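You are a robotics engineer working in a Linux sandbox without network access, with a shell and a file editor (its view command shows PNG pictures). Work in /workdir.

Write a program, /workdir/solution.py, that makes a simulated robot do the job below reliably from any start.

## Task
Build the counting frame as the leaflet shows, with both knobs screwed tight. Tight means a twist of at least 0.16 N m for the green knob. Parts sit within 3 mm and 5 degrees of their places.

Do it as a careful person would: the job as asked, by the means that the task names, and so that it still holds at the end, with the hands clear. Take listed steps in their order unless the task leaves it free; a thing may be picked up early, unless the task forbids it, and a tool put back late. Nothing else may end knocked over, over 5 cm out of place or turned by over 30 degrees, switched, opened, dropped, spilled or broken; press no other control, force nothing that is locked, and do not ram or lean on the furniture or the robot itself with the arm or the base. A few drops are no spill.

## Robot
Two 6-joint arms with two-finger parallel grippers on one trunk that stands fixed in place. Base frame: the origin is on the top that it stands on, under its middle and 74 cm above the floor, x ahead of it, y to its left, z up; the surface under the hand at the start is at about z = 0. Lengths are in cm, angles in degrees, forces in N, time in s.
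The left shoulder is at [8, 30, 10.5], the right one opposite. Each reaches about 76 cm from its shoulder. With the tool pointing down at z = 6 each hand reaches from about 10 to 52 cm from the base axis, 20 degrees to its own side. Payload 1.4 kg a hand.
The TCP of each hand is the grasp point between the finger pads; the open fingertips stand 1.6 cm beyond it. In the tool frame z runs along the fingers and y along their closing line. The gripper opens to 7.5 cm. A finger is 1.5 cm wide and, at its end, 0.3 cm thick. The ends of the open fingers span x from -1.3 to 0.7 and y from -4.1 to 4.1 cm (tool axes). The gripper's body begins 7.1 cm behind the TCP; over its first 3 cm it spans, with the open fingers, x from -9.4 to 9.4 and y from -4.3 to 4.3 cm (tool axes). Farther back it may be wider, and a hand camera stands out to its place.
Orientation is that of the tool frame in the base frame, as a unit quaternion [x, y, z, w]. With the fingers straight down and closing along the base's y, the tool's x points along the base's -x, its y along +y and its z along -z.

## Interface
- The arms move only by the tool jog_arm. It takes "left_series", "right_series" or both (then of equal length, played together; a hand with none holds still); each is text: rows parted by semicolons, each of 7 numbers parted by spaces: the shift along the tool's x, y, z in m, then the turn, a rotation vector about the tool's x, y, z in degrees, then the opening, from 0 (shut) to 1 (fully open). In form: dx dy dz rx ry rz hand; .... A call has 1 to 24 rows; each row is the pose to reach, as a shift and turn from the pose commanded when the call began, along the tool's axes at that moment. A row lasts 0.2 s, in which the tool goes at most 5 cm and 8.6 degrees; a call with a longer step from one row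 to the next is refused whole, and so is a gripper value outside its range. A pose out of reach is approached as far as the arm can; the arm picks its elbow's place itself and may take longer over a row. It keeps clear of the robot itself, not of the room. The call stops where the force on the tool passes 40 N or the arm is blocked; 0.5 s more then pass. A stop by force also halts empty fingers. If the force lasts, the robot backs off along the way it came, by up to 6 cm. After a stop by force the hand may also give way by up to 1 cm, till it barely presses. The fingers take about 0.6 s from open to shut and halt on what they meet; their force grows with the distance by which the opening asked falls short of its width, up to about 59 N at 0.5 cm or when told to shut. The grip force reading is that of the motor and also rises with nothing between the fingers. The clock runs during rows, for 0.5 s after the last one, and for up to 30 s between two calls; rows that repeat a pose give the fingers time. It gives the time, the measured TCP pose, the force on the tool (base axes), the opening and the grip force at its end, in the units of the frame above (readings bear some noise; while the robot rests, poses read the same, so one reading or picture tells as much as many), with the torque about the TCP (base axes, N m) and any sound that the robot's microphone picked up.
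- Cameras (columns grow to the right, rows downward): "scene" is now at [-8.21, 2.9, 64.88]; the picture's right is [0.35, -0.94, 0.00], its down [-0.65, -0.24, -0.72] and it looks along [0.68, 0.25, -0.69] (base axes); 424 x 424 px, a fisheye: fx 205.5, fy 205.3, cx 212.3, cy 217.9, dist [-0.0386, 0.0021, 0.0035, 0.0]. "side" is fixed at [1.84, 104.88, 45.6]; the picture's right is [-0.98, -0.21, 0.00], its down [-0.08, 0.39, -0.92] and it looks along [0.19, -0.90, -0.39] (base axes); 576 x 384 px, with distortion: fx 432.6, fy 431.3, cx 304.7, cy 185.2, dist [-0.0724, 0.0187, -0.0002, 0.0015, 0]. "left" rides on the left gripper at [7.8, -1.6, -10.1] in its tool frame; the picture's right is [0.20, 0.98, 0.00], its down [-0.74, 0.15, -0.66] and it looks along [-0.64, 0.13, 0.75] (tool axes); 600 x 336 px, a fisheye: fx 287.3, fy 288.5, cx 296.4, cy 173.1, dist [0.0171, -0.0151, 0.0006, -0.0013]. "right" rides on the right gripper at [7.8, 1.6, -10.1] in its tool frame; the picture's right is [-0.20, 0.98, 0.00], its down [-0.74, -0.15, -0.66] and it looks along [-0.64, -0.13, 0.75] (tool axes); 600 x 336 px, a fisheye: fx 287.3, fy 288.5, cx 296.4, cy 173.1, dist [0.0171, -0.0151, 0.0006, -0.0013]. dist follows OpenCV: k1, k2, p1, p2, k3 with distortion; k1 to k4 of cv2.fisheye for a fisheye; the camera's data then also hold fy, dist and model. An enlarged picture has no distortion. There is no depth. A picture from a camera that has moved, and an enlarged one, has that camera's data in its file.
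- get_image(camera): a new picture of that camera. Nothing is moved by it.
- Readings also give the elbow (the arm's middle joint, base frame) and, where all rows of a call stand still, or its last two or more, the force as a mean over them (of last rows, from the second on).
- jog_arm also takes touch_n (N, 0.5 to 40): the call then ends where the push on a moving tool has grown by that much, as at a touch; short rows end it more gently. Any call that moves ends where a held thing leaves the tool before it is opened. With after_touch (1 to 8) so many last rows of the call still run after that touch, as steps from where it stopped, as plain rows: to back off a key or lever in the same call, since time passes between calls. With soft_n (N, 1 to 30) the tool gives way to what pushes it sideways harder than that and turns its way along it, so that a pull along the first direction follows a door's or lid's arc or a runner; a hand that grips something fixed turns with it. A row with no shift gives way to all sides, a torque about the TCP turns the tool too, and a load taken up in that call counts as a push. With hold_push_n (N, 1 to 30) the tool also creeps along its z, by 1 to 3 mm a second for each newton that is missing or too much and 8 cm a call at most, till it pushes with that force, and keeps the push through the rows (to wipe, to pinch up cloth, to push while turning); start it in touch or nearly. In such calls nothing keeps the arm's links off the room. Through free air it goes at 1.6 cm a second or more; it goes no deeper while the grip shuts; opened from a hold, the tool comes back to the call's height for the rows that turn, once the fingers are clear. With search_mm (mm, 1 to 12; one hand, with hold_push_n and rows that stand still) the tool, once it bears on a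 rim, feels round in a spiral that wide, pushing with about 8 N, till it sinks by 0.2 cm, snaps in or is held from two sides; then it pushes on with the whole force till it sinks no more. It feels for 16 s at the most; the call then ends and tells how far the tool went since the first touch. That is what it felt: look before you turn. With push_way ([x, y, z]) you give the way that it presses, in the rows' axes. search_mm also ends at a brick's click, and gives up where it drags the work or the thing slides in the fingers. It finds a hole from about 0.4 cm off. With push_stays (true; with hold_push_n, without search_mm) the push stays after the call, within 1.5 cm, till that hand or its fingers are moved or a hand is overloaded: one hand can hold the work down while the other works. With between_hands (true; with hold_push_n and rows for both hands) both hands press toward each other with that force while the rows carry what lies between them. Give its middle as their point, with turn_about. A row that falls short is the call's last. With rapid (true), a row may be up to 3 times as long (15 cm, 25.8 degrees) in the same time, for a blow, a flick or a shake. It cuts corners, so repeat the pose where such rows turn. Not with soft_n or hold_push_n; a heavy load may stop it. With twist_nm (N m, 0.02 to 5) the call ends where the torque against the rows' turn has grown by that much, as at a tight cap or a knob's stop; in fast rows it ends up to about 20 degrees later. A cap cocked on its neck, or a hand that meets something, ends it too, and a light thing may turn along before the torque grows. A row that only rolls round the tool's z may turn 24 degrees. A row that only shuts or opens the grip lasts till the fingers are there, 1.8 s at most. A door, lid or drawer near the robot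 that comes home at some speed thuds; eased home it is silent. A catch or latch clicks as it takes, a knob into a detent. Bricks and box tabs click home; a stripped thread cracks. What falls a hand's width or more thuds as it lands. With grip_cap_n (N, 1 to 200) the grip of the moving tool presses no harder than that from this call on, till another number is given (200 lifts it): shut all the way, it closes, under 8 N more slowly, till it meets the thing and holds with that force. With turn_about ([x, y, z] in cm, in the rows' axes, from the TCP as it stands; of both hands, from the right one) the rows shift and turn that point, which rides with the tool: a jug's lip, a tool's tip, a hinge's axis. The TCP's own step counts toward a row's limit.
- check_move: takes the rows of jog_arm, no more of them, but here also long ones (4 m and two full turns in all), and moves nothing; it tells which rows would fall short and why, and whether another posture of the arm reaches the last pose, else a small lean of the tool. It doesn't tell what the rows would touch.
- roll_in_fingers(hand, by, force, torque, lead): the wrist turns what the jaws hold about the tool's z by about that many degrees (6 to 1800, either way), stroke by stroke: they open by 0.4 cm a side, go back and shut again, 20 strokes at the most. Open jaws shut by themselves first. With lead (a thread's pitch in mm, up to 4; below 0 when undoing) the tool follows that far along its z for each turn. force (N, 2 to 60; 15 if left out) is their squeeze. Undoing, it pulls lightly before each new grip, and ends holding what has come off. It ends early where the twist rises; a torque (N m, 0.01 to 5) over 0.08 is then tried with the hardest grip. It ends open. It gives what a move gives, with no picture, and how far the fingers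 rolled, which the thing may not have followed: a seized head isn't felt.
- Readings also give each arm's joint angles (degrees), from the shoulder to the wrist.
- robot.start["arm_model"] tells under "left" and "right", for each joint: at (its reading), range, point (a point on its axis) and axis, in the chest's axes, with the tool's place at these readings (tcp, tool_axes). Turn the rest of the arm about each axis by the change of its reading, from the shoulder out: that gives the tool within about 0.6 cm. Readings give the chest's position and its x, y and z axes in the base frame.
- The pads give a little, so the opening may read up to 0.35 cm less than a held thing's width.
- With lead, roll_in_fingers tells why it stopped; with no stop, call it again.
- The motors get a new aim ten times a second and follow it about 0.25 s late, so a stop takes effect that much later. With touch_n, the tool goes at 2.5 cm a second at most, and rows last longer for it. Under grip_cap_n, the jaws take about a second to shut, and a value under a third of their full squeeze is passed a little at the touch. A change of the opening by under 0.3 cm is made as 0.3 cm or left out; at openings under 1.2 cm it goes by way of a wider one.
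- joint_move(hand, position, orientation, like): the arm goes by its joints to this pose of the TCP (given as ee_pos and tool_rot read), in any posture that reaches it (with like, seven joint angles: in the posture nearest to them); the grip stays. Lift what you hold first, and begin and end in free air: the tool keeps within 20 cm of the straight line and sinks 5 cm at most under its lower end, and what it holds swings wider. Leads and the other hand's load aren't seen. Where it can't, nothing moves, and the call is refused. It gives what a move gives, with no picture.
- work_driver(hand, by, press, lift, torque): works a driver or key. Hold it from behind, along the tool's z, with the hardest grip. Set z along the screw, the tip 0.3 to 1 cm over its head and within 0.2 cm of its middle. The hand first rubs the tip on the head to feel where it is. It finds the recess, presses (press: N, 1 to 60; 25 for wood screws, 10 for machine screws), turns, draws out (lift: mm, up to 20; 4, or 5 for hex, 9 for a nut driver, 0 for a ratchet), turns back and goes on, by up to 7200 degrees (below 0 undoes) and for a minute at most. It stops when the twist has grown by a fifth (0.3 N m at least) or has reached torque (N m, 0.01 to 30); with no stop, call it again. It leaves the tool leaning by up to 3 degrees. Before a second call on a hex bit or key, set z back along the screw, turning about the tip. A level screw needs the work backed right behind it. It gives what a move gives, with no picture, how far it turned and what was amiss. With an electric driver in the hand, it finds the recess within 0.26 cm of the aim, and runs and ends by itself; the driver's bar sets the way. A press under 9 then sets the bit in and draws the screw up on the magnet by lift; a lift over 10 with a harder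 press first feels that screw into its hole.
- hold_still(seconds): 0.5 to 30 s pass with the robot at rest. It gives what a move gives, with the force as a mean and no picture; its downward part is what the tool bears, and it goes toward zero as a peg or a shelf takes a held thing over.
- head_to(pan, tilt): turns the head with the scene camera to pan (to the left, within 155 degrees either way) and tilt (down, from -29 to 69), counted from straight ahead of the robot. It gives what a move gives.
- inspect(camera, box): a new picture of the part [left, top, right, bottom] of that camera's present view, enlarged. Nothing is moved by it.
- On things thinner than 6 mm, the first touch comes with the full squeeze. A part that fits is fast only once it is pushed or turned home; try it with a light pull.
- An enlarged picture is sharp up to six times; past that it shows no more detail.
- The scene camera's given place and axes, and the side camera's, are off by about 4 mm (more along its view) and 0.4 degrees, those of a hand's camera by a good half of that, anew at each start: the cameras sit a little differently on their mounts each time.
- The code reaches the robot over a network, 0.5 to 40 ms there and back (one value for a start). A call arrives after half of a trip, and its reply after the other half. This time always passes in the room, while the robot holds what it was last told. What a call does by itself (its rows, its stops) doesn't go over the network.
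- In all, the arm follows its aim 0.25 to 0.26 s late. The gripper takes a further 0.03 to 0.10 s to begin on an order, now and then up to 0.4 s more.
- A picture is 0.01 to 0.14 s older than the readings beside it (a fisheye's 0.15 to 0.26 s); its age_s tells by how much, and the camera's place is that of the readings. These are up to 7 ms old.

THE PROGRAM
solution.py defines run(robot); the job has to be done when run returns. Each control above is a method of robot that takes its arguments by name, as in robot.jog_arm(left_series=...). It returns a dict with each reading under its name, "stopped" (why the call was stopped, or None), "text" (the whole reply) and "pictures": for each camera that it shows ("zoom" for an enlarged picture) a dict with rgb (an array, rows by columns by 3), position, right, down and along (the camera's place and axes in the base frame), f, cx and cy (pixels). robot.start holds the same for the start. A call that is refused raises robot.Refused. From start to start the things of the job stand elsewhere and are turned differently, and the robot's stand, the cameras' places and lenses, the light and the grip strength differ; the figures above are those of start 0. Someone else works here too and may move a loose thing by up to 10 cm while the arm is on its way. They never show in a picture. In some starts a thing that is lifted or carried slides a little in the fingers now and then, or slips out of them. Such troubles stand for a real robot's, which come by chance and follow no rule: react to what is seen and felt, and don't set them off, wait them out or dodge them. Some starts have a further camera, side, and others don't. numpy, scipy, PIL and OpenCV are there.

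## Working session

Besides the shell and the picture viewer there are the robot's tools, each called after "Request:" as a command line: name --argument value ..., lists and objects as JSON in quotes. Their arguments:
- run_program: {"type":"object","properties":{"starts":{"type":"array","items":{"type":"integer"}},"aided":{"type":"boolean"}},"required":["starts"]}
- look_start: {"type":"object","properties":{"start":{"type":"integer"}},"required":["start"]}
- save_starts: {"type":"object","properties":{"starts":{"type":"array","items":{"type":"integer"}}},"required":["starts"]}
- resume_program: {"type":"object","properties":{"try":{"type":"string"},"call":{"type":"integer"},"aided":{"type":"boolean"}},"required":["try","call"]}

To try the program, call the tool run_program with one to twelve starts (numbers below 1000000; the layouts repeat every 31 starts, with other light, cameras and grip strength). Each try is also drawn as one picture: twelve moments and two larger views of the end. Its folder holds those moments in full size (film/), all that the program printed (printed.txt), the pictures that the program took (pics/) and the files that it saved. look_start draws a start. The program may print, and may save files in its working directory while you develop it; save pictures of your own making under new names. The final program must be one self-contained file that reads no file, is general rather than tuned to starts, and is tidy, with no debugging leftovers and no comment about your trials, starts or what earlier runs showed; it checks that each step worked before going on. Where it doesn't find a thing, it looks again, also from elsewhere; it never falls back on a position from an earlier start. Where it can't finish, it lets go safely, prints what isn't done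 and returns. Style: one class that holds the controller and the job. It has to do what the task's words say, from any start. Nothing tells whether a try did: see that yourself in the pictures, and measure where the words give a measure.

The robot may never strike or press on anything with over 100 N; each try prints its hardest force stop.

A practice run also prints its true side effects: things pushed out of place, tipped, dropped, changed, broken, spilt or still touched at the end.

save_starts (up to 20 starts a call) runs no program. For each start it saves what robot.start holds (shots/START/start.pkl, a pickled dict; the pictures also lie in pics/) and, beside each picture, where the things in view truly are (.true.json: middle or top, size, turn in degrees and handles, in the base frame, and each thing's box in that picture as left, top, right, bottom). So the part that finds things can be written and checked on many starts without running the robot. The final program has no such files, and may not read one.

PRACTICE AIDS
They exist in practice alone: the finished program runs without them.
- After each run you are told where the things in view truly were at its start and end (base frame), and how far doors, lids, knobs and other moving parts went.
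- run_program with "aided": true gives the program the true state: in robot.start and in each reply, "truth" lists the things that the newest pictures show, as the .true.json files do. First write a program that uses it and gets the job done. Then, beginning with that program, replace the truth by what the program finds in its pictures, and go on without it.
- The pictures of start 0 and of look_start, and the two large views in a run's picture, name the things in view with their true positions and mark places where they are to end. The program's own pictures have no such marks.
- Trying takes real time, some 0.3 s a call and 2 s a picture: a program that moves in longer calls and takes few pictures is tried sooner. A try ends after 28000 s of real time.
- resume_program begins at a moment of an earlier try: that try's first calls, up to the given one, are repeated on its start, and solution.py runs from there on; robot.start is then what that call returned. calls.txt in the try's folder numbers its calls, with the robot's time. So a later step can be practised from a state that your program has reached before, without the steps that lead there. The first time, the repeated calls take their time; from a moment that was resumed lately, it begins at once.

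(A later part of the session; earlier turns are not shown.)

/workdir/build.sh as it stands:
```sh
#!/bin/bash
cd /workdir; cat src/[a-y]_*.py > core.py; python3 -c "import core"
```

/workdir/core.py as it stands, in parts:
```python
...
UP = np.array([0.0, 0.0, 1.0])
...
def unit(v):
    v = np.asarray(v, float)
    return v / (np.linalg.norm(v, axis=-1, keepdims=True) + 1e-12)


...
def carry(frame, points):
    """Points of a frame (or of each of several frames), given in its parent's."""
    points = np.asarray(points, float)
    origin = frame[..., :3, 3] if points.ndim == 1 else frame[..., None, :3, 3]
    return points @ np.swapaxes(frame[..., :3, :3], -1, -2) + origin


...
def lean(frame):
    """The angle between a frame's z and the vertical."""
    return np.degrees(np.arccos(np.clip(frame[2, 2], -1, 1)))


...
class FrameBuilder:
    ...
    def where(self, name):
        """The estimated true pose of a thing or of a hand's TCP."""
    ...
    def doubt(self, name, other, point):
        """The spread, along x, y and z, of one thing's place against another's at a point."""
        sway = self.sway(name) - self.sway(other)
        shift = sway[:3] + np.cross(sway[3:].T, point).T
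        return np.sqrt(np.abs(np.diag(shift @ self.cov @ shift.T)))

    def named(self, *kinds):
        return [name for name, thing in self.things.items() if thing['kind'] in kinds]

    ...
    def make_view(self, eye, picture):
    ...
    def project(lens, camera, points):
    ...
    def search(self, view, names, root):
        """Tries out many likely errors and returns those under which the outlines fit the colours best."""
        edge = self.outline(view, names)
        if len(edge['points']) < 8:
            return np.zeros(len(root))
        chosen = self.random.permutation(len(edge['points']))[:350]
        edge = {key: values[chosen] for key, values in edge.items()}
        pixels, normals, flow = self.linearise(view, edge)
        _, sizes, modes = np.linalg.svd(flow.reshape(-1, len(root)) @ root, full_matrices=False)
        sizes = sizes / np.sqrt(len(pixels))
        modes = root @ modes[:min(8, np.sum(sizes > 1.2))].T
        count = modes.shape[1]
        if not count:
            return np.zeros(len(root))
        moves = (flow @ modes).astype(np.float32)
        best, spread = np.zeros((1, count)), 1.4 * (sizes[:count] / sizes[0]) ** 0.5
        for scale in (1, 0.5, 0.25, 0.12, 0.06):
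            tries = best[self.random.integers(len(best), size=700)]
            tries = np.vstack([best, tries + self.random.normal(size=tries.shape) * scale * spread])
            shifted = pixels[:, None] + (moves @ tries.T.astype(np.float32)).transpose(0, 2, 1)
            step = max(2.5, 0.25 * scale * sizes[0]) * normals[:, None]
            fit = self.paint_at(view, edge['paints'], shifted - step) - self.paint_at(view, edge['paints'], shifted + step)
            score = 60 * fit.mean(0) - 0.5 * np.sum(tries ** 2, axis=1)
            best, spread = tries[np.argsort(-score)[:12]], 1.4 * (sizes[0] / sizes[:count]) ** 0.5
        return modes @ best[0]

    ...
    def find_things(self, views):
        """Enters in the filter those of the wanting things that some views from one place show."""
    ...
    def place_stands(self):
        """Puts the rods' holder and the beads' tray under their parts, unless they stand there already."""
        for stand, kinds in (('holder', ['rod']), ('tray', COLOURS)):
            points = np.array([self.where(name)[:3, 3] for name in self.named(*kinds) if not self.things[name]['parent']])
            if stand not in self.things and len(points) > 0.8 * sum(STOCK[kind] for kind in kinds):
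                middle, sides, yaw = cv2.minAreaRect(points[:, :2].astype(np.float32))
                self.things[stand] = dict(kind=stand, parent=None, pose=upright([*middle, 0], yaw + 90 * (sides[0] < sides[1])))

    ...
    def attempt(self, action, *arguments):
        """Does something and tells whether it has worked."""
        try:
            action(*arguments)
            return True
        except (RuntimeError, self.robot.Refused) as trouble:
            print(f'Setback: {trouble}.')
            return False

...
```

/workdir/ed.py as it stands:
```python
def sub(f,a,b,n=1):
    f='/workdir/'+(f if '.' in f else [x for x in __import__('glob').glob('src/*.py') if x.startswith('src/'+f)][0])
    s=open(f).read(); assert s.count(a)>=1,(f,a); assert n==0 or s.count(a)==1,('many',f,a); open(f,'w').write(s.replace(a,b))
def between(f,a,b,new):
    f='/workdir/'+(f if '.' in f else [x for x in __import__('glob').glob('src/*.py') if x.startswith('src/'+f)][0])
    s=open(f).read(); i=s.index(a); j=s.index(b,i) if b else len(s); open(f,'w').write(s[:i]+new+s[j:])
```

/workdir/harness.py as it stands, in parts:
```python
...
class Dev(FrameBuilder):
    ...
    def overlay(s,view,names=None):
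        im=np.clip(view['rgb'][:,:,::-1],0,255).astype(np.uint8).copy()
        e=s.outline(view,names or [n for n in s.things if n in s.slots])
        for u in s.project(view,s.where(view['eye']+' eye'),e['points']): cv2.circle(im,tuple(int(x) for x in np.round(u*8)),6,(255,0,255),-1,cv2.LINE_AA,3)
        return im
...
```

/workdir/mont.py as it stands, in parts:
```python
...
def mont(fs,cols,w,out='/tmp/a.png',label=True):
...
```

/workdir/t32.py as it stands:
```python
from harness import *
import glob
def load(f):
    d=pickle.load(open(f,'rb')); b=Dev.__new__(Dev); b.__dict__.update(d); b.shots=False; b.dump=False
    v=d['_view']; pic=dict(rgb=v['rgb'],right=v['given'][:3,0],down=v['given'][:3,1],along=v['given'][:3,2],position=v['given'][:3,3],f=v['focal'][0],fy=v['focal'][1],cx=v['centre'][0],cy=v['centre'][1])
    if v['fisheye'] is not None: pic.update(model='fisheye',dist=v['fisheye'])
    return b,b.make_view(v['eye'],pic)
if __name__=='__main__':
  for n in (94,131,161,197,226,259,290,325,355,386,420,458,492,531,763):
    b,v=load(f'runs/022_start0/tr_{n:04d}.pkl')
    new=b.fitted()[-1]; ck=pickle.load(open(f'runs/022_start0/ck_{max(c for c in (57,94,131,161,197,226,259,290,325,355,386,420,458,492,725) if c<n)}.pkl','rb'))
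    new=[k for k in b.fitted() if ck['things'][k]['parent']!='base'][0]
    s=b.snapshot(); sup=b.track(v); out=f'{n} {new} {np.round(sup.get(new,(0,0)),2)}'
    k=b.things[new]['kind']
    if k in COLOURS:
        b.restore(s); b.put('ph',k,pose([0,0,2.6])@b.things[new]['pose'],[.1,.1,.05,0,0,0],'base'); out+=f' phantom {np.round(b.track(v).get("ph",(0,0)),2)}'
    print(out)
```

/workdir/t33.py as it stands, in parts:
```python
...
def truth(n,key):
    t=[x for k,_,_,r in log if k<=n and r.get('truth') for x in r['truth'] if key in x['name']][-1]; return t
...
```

```bash
cd /workdir && cat runs/039_start25/pics/023_zoom.json | head -c 600; echo; ls runs/039_start25/pics | sed -n 9,32p | tr '\n' ' '; cat > t56.py <<'E'
from t32 import *
import re
from PIL import Image
def pic(f):
    d=json.load(open(f[:-4]+'.json')); d['rgb']=np.array(Image.open(f).convert('RGB')); return d
def survey_state(run):
    ck=sorted(glob.glob(run+'/ck_*.pkl'),key=lambda f:int(f.split('_')[-1][:-4]))[0]
    d=pickle.load(open(ck,'rb')); b=Dev.__new__(Dev); b.__dict__.update(d); b.shots=False; b.dump=False
    for a in b.arms.values(): a.setdefault('snags',[])
    zs=sorted(glob.glob(run+'/pics/*_zoom.png'))[:6]; n=int(os.path.basename(zs[0])[:3])
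    fs=[f'{run}/pics/{n-1:03d}_scene.png']+zs
    views=[b.make_view('scene',pic(f)) for f in fs]; b.head=views[0]['given']
    log=pickle.load(open(run+'/log.pkl','rb')); truth={}
    for e in log[:25]:
        for t in e[3].get('truth') or []: truth[t['name'],tuple(np.round(t['centre']))]=t
    return b,views,list(truth.values())
if __name__=='__main__':
    ims=[]
    for st in (25,20,8,18,22,21):
        b,views,tr=survey_state(f'runs/039_start{st}')
        c=np.mean([carry(b.where(r),[0,0,8]) for r in b.named('rod')],0)
        v=max(views[1:],key=lambda v:np.min(np.minimum(u:=b.project(v,b.where('scene eye'),c[None])[0],v['size']-u)))
        u=b.project(v,b.where('scene eye'),c[None])[0].astype(int); im=np.pad(b.overlay(v),((150,150),(150,150),(0,0)))
        ims.append(im[u[1]+150-110:u[1]+150+110,u[0]+150-110:u[0]+150+110]); print(v['focal'],v['size'])
    from mont import mont; mont(ims,3,520)
E
python3 t56.py
```

```text
{"position": [-8.81, 0.2, 63.26], "right": [0.0276, -0.9996, 0.0], "down": [-0.8266, -0.0229, -0.5623], "along": [0.562, 0.0155, -0.827], "f": 524.7, "cx": -66.4, "cy": 264.0, "age_s": 0.22}
001_left.json 001_left.png 004_right.json 004_right.png 018_scene.json 018_scene.png 019_scene.json 019_scene.png 020_zoom.json 020_zoom.png 021_zoom.json 021_zoom.png 022_zoom.json 022_zoom.png 023_zoom.json 023_zoom.png 024_zoom.json 024_zoom.png 025_zoom.json 025_zoom.png 026_zoom.json 026_zoom.png 030_right.json 030_right.png [524.7 524.7] [424 424]
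[517.6 517.6] [424 424]
[529. 529.] [424 424]
[526.4 526.4] [424 424]
[586.9 586.9] [424 424]
[532.8 532.8] [424 424]
```

View /tmp/a.png

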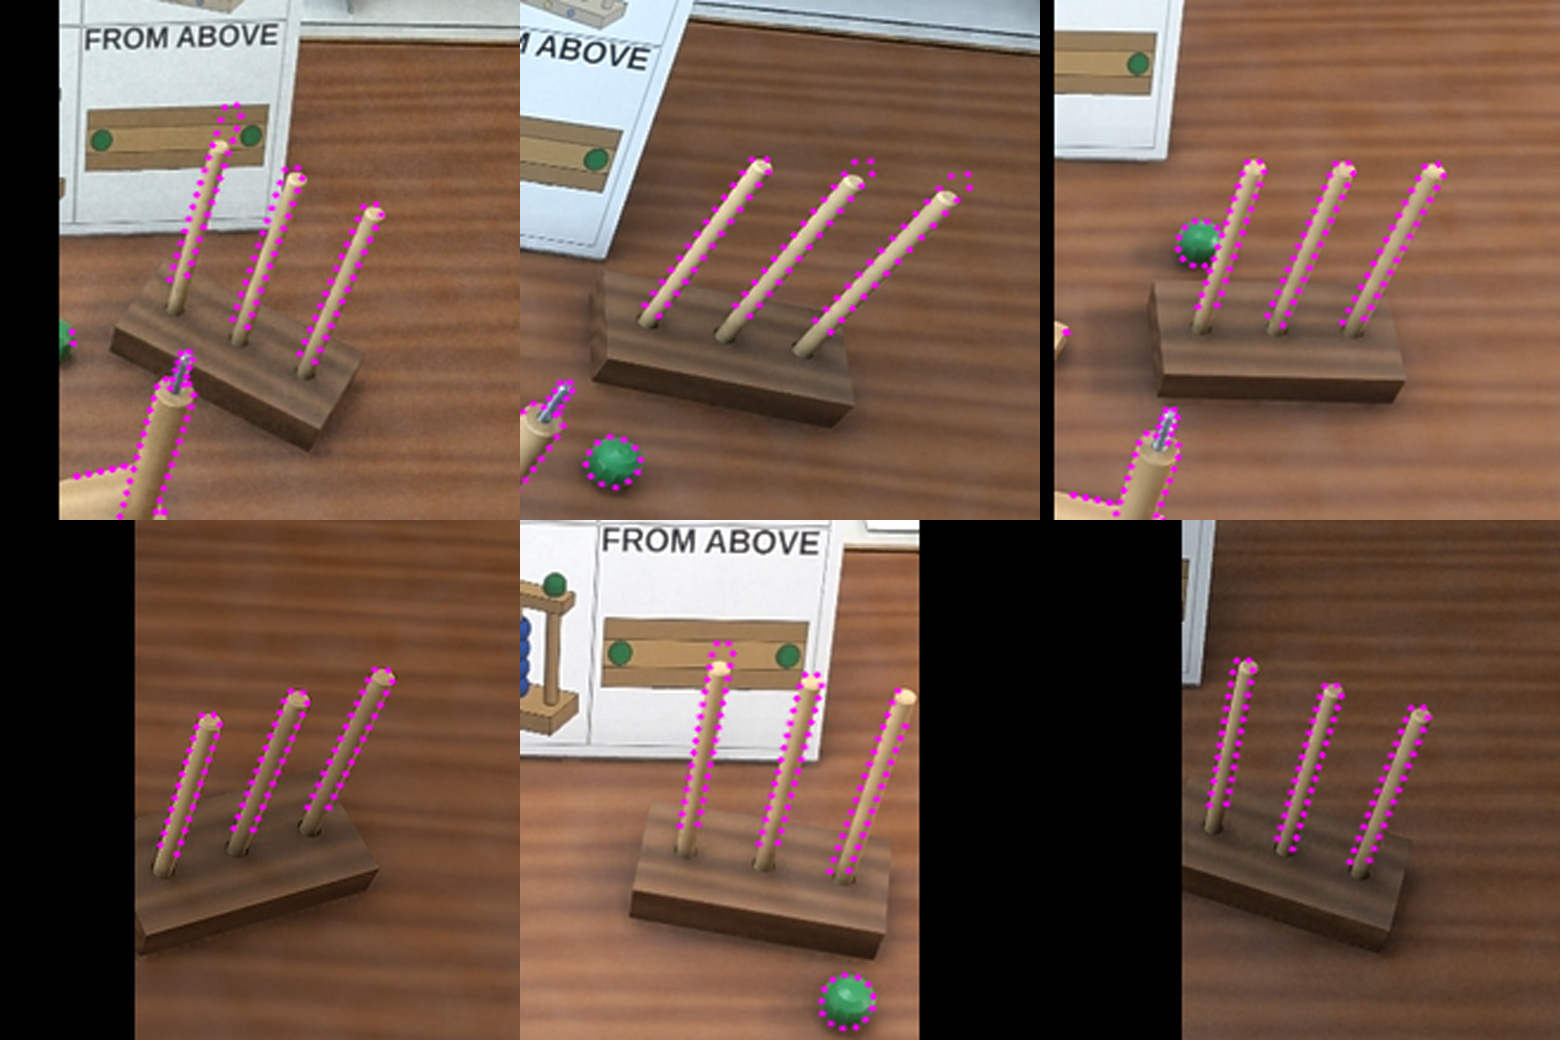

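```bash
cd /workdir && cat > /tmp/e.py <<'E'
from ed import *
sub('d','''        _, sizes, modes = np.linalg.svd(flow.reshape(-1, len(root)) @ root, full_matrices=False)
        sizes = sizes / np.sqrt(len(pixels))
        modes = root @ modes[:min(8, np.sum(sizes > 1.2))].T
''','''        spreads = flow.reshape(-1, len(root)) @ root
        sizes, modes = np.linalg.eigh(spreads.T @ spreads / len(pixels))
        sizes = np.sqrt(np.abs(sizes[::-1]))
        modes = root @ modes[:, ::-1][:, :min(8, np.sum(sizes > 1.2))]
''')
sub('h',"except (RuntimeError, self.robot.Refused) as trouble:","except (RuntimeError, np.linalg.LinAlgError, self.robot.Refused) as trouble:")
E
PYTHONPATH=. python3 /tmp/e.py; ./build.sh; cat > t57.py <<'E'
from t56 import *
import sys
def test(cls,runs,show=False):
    E=[]; ims=[]
    for run in runs:
        b,views,tr=survey_state(run); b.__class__=cls
        tb=[t for t in tr if 'base' in t['name']][0]; eb=carry(b.where('base'),[0,0,9.3])-tb['centre']
        for n in b.named('rod','holder'): del b.things[n]
        b.tiles=views; b.find_things(views); b.place_stands()
        out=f'{run[5:]:12}'
        for n in b.named('rod'):
            c=carry(b.where(n),[0,0,8]); t=min([t for t in tr if 'rod' in t['name']],key=lambda t:np.linalg.norm(c-t['centre']))
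            o=unit((c-b.head[:3,3])*[1,1,0]); e=c-t['centre']-eb; sd=b.doubt(n,'base',c)
            E.append((e@o,e@np.cross(UP,o),lean(b.where(n))-t['tilt'])); out+=f' | {E[-1][0]:5.2f} {E[-1][1]:5.2f} {t["tilt"]}/{lean(b.where(n)):.1f}'
        if show: print(out)
    E=np.array(E); print(cls.__name__,len(E),'mean',E.mean(0),'sd',E.std(0),'max',np.abs(E).max(0))
RUNS=sorted(glob.glob('runs/039_*')+[r for r in glob.glob('runs/036_*') if r[-2:] in('t5','t7','11')]+[r for r in glob.glob('runs/035_*') if r[-2:] in('12','14','15')])
if __name__=='__main__': test(Dev,RUNS,True)
E
time python3 t57.py
```

```text
035_start12  |  0.51  0.17 0/3.7 |  0.23  0.13 0/1.5 |  0.20  0.09 0/0.9
035_start14  |  0.37  0.27 3/1.6 |  0.52  0.25 0/1.2 |  0.26  0.03 0/0.7
035_start15  |  0.23  0.23 0/1.5 |  0.34  0.27 0/1.6 |  0.09  0.03 0/0.4
036_start11  |  0.06  0.17 0/0.2 |  0.16  0.16 0/0.6 |  1.20  0.13 0/1.3
036_start5   |  0.17  0.20 0/1.1 |  0.09  0.10 0/0.6 |  0.49  0.15 4/2.3
036_start7   |  0.12  0.20 0/0.4 |  0.20  0.25 0/0.4 |  0.27  0.25 0/0.6
039_start10  |  0.14  0.01 0/0.9 |  0.12 -0.05 0/0.5 | -0.03 -0.00 0/0.3
039_start13  |  0.18  0.09 0/0.3 |  0.09  0.02 0/0.2 |  0.21  0.03 0/0.3
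039_start16  |  0.10 -0.09 0/0.6 |  0.02 -0.07 0/0.3
039_start18  |  0.41 -0.07 0/3.3 |  0.37 -0.11 0/2.6 |  0.59 -0.12 0/3.8
039_start19  |  0.04  0.09 0/0.4 |  0.21  0.10 5/4.2 |  0.14  0.11 0/0.6
039_start2   |  0.56  0.25 4/1.2 |  0.24  0.24 4/2.8 |  0.49  0.30 4/0.6
039_start20  |  1.55 -0.04 0/0.2 | -0.19  0.05 0/0.3 |  0.68  0.06 0/1.9
039_start21  |  0.28  0.35 0/1.8 |  0.16  0.10 0/0.7 |  0.18 -0.01 0/1.4
039_start22  |  0.28  0.34 0/2.1 |  0.16  0.09 0/0.4 | -0.67  0.03 0/0.4
039_start23  |  0.08 -0.13 0/0.7 |  0.05  0.00 0/0.4 |  0.25  0.11 0/1.8
039_start25  |  0.42  0.06 0/2.0 |  0.75  0.15 0/1.0 | -0.21  0.11 0/2.6
039_start8   |  0.06  0.23 0/0.3 |  0.04  0.26 0/0.8 |  0.58  0.13 0/4.3
Dev 53 mean [0.26 0.11 0.8 ] sd [0.32 0.12 1.4 ] max [1.55 0.35 4.26]
real	0m36.062s
user	0m59.585s
sys	0m0.498s
```

```bash
cd /workdir; wc -l src/*.py harness.py; cat src/a_head.py
```

```text
   253 src/a_head.py
   230 src/b_state.py
   155 src/c_motion.py
   328 src/d_vision.py
   138 src/e_plan.py
   305 src/f_handle.py
   180 src/g_survey.py
   282 src/h_job.py
   164 harness.py
  2035 total
"""Builds the counting frame: three rods, nine beads, the top rail and two knobs.

One Kalman filter holds the poses of all parts together with the errors of the
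arms and cameras. It is fed with the parts' outlines as the cameras see them,
and every grip and fit is steered by it.

Lengths are in cm, angles in degrees, and poses are 4 x 4 matrices.
"""
from itertools import permutations, product

import cv2
import numpy as np
from scipy.sparse.csgraph import shortest_path
from scipy.spatial import ConvexHull
from scipy.spatial.transform import Rotation

HANDS = ('left', 'right')
JOINTS = [0, 1, 3, 4, 5, 6]             # the entries of a joint reading that move
UP = np.array([0.0, 0.0, 1.0])
FULL_OPENING = 7.5
SHOULDER = np.eye(6)[1]                 # the joint that lifts and lowers the whole arm
JOINT_MARGIN = np.array([4, 4, 4, 3.5, 8, 4])
SEAT = np.array([-0.25, 0.0, 0.9])      # where on the pads a part is held, in the tool's frame
PLAY = np.array([0.2, 0.15, 0.12, 0.15, 0.2, 0.25])     # by which a joint may differ from its reading from move to move
STIFFNESS = np.array([80, 80, 80, 10, 10, 10])          # of the joints, in N m to the radian
DELAY = np.array([0, 0, 0, 0.42, 0.42, 0.42])           # the rows by which the wrist's joints follow later than the others
FREE = np.inf
PARKED = np.array([-140.0, 15, 62, 80, 90, 0])          # swung back, out of the head's view of the table
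WAITING = np.array([-65.0, 0, 62, 84, 90, 0])           # swung aside with a part, but still over the table
SLIDE = np.array([0.4, 0.03, 0.4, 0.5, 4, 0.5])     # by which a part may slide and turn between the pads
NUDGE = np.array([1.2, 1.2, 0, 0, 0, 4])            # by which a thing may have been pushed and still be followed
CREEP = [0.1, 0.1, 0, 0, 0, 0.4]        # by which the base moves as it is worked on
LIFT = 3.2                              # by which a part is lifted clear of where it stood
BODY_BALLS = 19                         # of the balls that cover a hand, the first so many cover all but its fingers
CHART_STEP = 0.25                       # cm to a pixel on a plan of the table
MAST = np.array([(-0.6 - 0.13 * z, 0, z, 3.4) for z in range(11, 50, 3)])      # as balls

# The parts. The base's x runs from the "2" hole to the "4" hole, with the digits on its -y side.
PLATE_TOP = 2.8
HOLE_FLOOR = 0.7
POST_X = 9.8
POST_TOP = 15.8
STUD_TOP = 18.6
ROD_LENGTH = 16.0
HOLDER_PITCH = 4.5
HOLDER_FLOOR = 0.5
HOLDER_TOP = 2.5
TRAY_FLOOR = 0.5
BEAD_HEIGHT = 2.6
BEAD_RADIUS = 1.6
THREADED = 1.7                          # how far a bead is led down its rod
RAIL_HEIGHT = 1.7
KNOB_HEIGHT = 2.4
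THREAD_PITCH = 0.1
THREAD_ANGLE = 2160                     # through which a knob turns from its first thread to its seat
TIGHT = 0.26                            # N m over the idle reading: the task's 0.16, with a margin
KNOB_SEATED = POST_TOP + RAIL_HEIGHT + KNOB_HEIGHT / 2
KNOB_STARTED = KNOB_SEATED + THREAD_PITCH * THREAD_ANGLE / 360
ROWS = (('red', 2, -5.0), ('yellow', 3, 0.0), ('blue', 4, 5.0))     # colour, beads, x of the hole
COLOURS = ('red', 'yellow', 'blue')
LACQUERS = COLOURS + ('green',)
PLACES = ([('rod', x, HOLE_FLOOR) for _, _, x in ROWS]               # kind, x and z, in the leaflet's order
          + [(colour, x, PLATE_TOP + (i + 0.5) * BEAD_HEIGHT) for colour, count, x in ROWS for i in range(count)]
          + [('rail', 0.0, POST_TOP)] + [('knob', x, KNOB_STARTED) for x in (-POST_X, POST_X)])


def unit(v):
    v = np.asarray(v, float)
    return v / (np.linalg.norm(v, axis=-1, keepdims=True) + 1e-12)


def turn(vector):
    """The rotation matrix of a rotation vector."""
    return Rotation.from_rotvec(vector, degrees=True).as_matrix()


def turn_vector(matrix):
    return Rotation.from_matrix(matrix).as_rotvec(degrees=True)


def pose(position=(0, 0, 0), rotation=np.eye(3)):
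    position, rotation = np.asarray(position, float), np.asarray(rotation, float)
    result = np.zeros(np.broadcast_shapes(position.shape[:-1], rotation.shape[:-2]) + (4, 4))
    result[..., :3, :3], result[..., :3, 3], result[..., 3, 3] = rotation, position, 1
    return result


def upright(position, yaw=0.0):
    return pose(position, turn(np.multiply.outer(yaw, UP)))


def inverse(frame):
    return np.linalg.inv(frame)


def carry(frame, points):
    """Points of a frame (or of each of several frames), given in its parent's."""
    points = np.asarray(points, float)
    origin = frame[..., :3, 3] if points.ndim == 1 else frame[..., None, :3, 3]
    return points @ np.swapaxes(frame[..., :3, :3], -1, -2) + origin


def heading(vector):
    return np.degrees(np.arctan2(vector[..., 1], vector[..., 0]))


def lean(frame):
    """The angle between a frame's z and the vertical."""
    return np.degrees(np.arccos(np.clip(frame[2, 2], -1, 1)))


def twists(frame):
    """The twists, as columns, of unit shifts along and unit turns about a frame's axes."""
    axes = frame[:3, :3]
    rate = np.radians(axes)
    return np.block([[axes, np.cross(frame[:3, 3], rate.T).T], [np.zeros((3, 3)), rate]])


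def tool_rotation(azimuth, tilt):
    """Fingers down, then tilted outward toward the azimuth; they close on a level line."""
    azimuth, tilt = np.broadcast_arrays(azimuth, tilt)
    angles = np.stack([azimuth, -tilt], -1)
    return Rotation.from_euler('ZY', angles, degrees=True).as_matrix() @ np.diag([-1.0, 1.0, -1.0])


def solid(points, paint=None):
    """A convex solid. One with a paint is tracked by its outline; a flat one is a face of another, or a hole's mouth."""
    points = np.array(points, float)
    planes = np.unique(ConvexHull(points).equations.round(4), axis=0)
    low, high = points.min(0), points.max(0)
    return dict(points=points, planes=planes, paint=paint, middle=(low + high) / 2, half=(high - low) / 2,
                flat=high[2] - low[2] < 0.05)


def block(half_x, half_y, foot, top, paint=None):
    return solid([(x, y, z) for x in (-half_x, half_x) for y in (-half_y, half_y) for z in (foot, top)], paint)


def lathe(profile, paint=None, x=0.0, sides=24):
    """A turned solid from its (radius, z) profile."""
    angles = np.linspace(0, 2 * np.pi, sides, endpoint=False)
    scale = 1 + (np.pi / sides) ** 2 / 3
    return solid([(x + scale * r * np.cos(a), scale * r * np.sin(a), z) for r, z in profile for a in angles], paint)


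def finger(side):
    """A finger as two convex pieces, with its pad in the plane y = 0."""
    cuts = ((1.6, -0.65, 0.45, 0.0, 0.28), (-1.3, -2.9, 0.7, 0.04, 0.65),
            (-4.3, -5.2, 0.93, 0.1, 1.9), (-7.0, -7.3, 1.1, 0.15, 2.4))     # z, x range, y range
    rings = [[(x, side * y, z) for x in (x0, x1) for y in (y0, y1)] for z, x0, x1, y0, y1 in cuts]
    return [solid(rings[0] + rings[1], 'dark'), solid(rings[1] + rings[2] + rings[3])]


def bead(paint):
    angles = np.linspace(-1, 1, 13) * np.arcsin(BEAD_HEIGHT / 2 / BEAD_RADIUS)
    return [lathe(BEAD_RADIUS * np.column_stack([np.cos(angles), np.sin(angles)]), paint)]


SHAPES = {
    'base': [block(11.8, 4.0, foot, PLATE_TOP, 'wood') for foot in (0, PLATE_TOP - 0.02)]
    + [lathe([(0.9, PLATE_TOP), (0.9, POST_TOP - 0.12), (0.78, POST_TOP)], 'wood', x) for x in (-POST_X, POST_X)]
    + [lathe([(0.29, POST_TOP), (0.29, STUD_TOP - 0.08), (0.22, STUD_TOP)], 'steel', x) for x in (-POST_X, POST_X)]
    + [lathe([(0.55, PLATE_TOP - 0.12), (0.55, PLATE_TOP - 0.1)], 'hole', x) for _, _, x in ROWS],
    'rod': [lathe([(0.35, 0), (0.5, 0.15), (0.5, ROD_LENGTH - 0.15), (0.35, ROD_LENGTH)], 'wood')],
    'rail': [block(11.8, 1.6, foot, RAIL_HEIGHT, 'wood') for foot in (0, RAIL_HEIGHT - 0.02)]
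    + [lathe([(0.36, RAIL_HEIGHT - 0.12), (0.36, RAIL_HEIGHT - 0.1)], 'hole', x) for x in (-POST_X, POST_X)],
    'knob': [lathe([(0.88, -1.2), (1.25, -0.72), (1.37, 0.2), (1.23, 0.78), (0.77, 1.16), (0.3, 1.22)], 'green')],
    'red': bead('red'), 'yellow': bead('yellow'), 'blue': bead('blue'),
    'holder': [block(7.0, 3.3, 0, HOLDER_TOP)],
    'tray': [block(11.25, 11.25, 0, TRAY_FLOOR)],
    'leaflet': [block(1.0, 22.0, 0, 31)],
    'finger+': finger(1), 'finger-': finger(-1),
    'palm': [solid([(x, y, z) for x in (-9, 0) for y in (-4.5, 4.5) for z in (-10, -6.9)])],
    'footing': [block(4.9, 4.9, 0, 9.2)]        # the room that the mast's foot and the arms' feet claim
    + [solid([(x, side * y, z) for x in (1.5, 10.4) for y in (18, 42) for z in (0, 6.7)]) for side in (-1, 1)],
    'mount': [],
}


def lattice(xs, ys, zs):
    return np.array([(x, y, z) for x in xs for y in ys for z in zs], float)


def circle(radius, z, count):
    angles = np.linspace(0, 2 * np.pi, count, endpoint=False)
    return np.column_stack([radius * np.cos(angles), radius * np.sin(angles), np.full(count, z)])


def pattern(paint, rest, yaws, least, spread, inside, *outside):
    """What a thing looks like at rest on the table: points that show its paint, and points round it that do not.

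    A find counts from the least fit on, and has the given spread.
    """
    outside = np.vstack(outside)
    weights = np.append(np.full(len(inside), 1 / len(inside)), np.full(len(outside), -1 / len(outside)))
    return dict(paint=paint, rest=rest, yaws=yaws, least=least, spread=spread,
                points=np.vstack([inside, outside]), weights=weights)


def ball_pattern(paint, radius, height):
    return pattern(paint, pose(height * UP), [0], 0.5, [1, 1, 0, 0, 0, 0],
                   np.vstack([circle(0.75 * radius, height, 12), circle(0.45 * radius, height, 6)]),
                   circle(1.7 * radius, height, 12))


def base_pattern(*fitted):
    return pattern('wood', pose(), range(0, 180, 4), 0.3, [1, 1, 0, 0, 0, 3],
                   np.vstack([lattice(LENGTHWISE, [-3.5, 0, 3.5], [1.4]), lattice([-POST_X, POST_X], [0], [8, 11, 14]), *fitted]),
                   lattice(LENGTHWISE, [-5.8, 5.8], [1.4]), lattice([-13.6, 13.6], [-3, -1, 1, 3], [1.4]))


LEAFLET_REST = pose(rotation=turn([0, 30, 0]))
LENGTHWISE = np.linspace(-11, 11, 9)
PATTERNS = {
    'leaflet': pattern('white', LEAFLET_REST, range(-60, 61, 4), 0.6, [0] * 6,
                       carry(LEAFLET_REST, np.vstack([lattice([0], np.linspace(-20, 20, 9), [0.7, 2]), lattice([0], [-20.5, 20.5], [4, 7, 10, 13])])),
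                       lattice([-1.5], np.linspace(-20, 20, 9), [0]), carry(LEAFLET_REST, lattice([0], [-23, 23], [1, 4, 7, 10]))),
    'base': base_pattern(), 'frame': base_pattern(lattice(LENGTHWISE, [-1, 0, 1], [POST_TOP + RAIL_HEIGHT])),
    'rail': pattern('wood', pose(), range(0, 180, 3), 0.7, [1, 1, 0, 0, 0, 3], lattice(LENGTHWISE, [-1.2, 1.2], [0.85]),
                    lattice(LENGTHWISE, [-2.9, 2.9], [0.85]), lattice([-13.1, 13.1], [-1, 0, 1], [0.85])),
    'rod': pattern('wood', pose(HOLDER_FLOOR * UP), range(0, 360, 30), 0.75, [1, 1, 0, 2, 2, 0],
                   np.linspace([0, -0.2, 3.2], [0, 0.2, 15.8], 12),
                   lattice([0], [-1.4, 1.4], [4, 7, 10, 13, 16]), lattice([0], [0], [0, 0.8, 17.7, 18.5])),
    'knob': ball_pattern('green', 1.3, KNOB_HEIGHT / 2),
    **{colour: ball_pattern(colour, BEAD_RADIUS, TRAY_FLOOR + BEAD_HEIGHT / 2) for colour in COLOURS},
}
STOCK = {'leaflet': 1, 'base': 1, 'rail': 1, 'rod': 3, **{colour: count for colour, count, _ in ROWS}, 'knob': 2}


def grips(*holds):
    """Tool poses in a part's frame, each from the x and z of the spot held and the tool's tilt."""
    xs, zs, tilts = np.array(holds, float).T
    return pose(np.column_stack([xs, 0 * xs, zs]), tool_rotation(0, tilts)) @ pose(-SEAT)


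# How each kind of part is handled: its width in the fingers, the opening to come with, its play on the base,
# the turns about its z that leave it the same, and the grips to choose from.
BALL_TILTS = (-35, -27, -15, 0, 8, 14, 20, 27, 35, 43)
HANDLING = {
    'base': dict(width=1.7, opening=4.0, spins=[0], grips=np.vstack([
        upright([x, 0, 0], azimuth) @ grips((0, 12.5, 14), (0, 12.5, 26))
        for x in (-POST_X, POST_X) for azimuth in range(0, 360, 20)])),
    'rod': dict(width=0.9, opening=3.0, play=[0.03, 0.03, 0.03, 0.7, 0.7, 0], spins=range(0, 360, 15), grips=grips(
        (0, 14, 14), (0, 12.5, 8), (0, 12.5, 14), (0, 12.5, 20), (0, 11, 26), (0, 14, 26), (0, 12.5, 35))),
    'rail': dict(width=3.1, opening=5.2, play=[0.03, 0.03, 0.05, 0, 0, 0.2], spins=[0, 180],
                 grips=grips(*[(x, 1.3, tilt) for x in (0, -5, 5) for tilt in (14, 20, 27, 35, 43)])),
    'knob': dict(width=2.65, opening=4.6, play=[0.02, 0.02, 0.1, 0, 0, 0], spins=range(0, 360, 6),
                 grips=grips(*[(0, 0.2, tilt) for tilt in BALL_TILTS])),
    **{colour: dict(width=3.05, opening=4.8, play=[0.1, 0.1, 0.05, 0, 0, 0], spins=range(0, 360, 15),
                    grips=grips(*[(0, 0, tilt) for tilt in BALL_TILTS])) for colour in COLOURS},
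}
```

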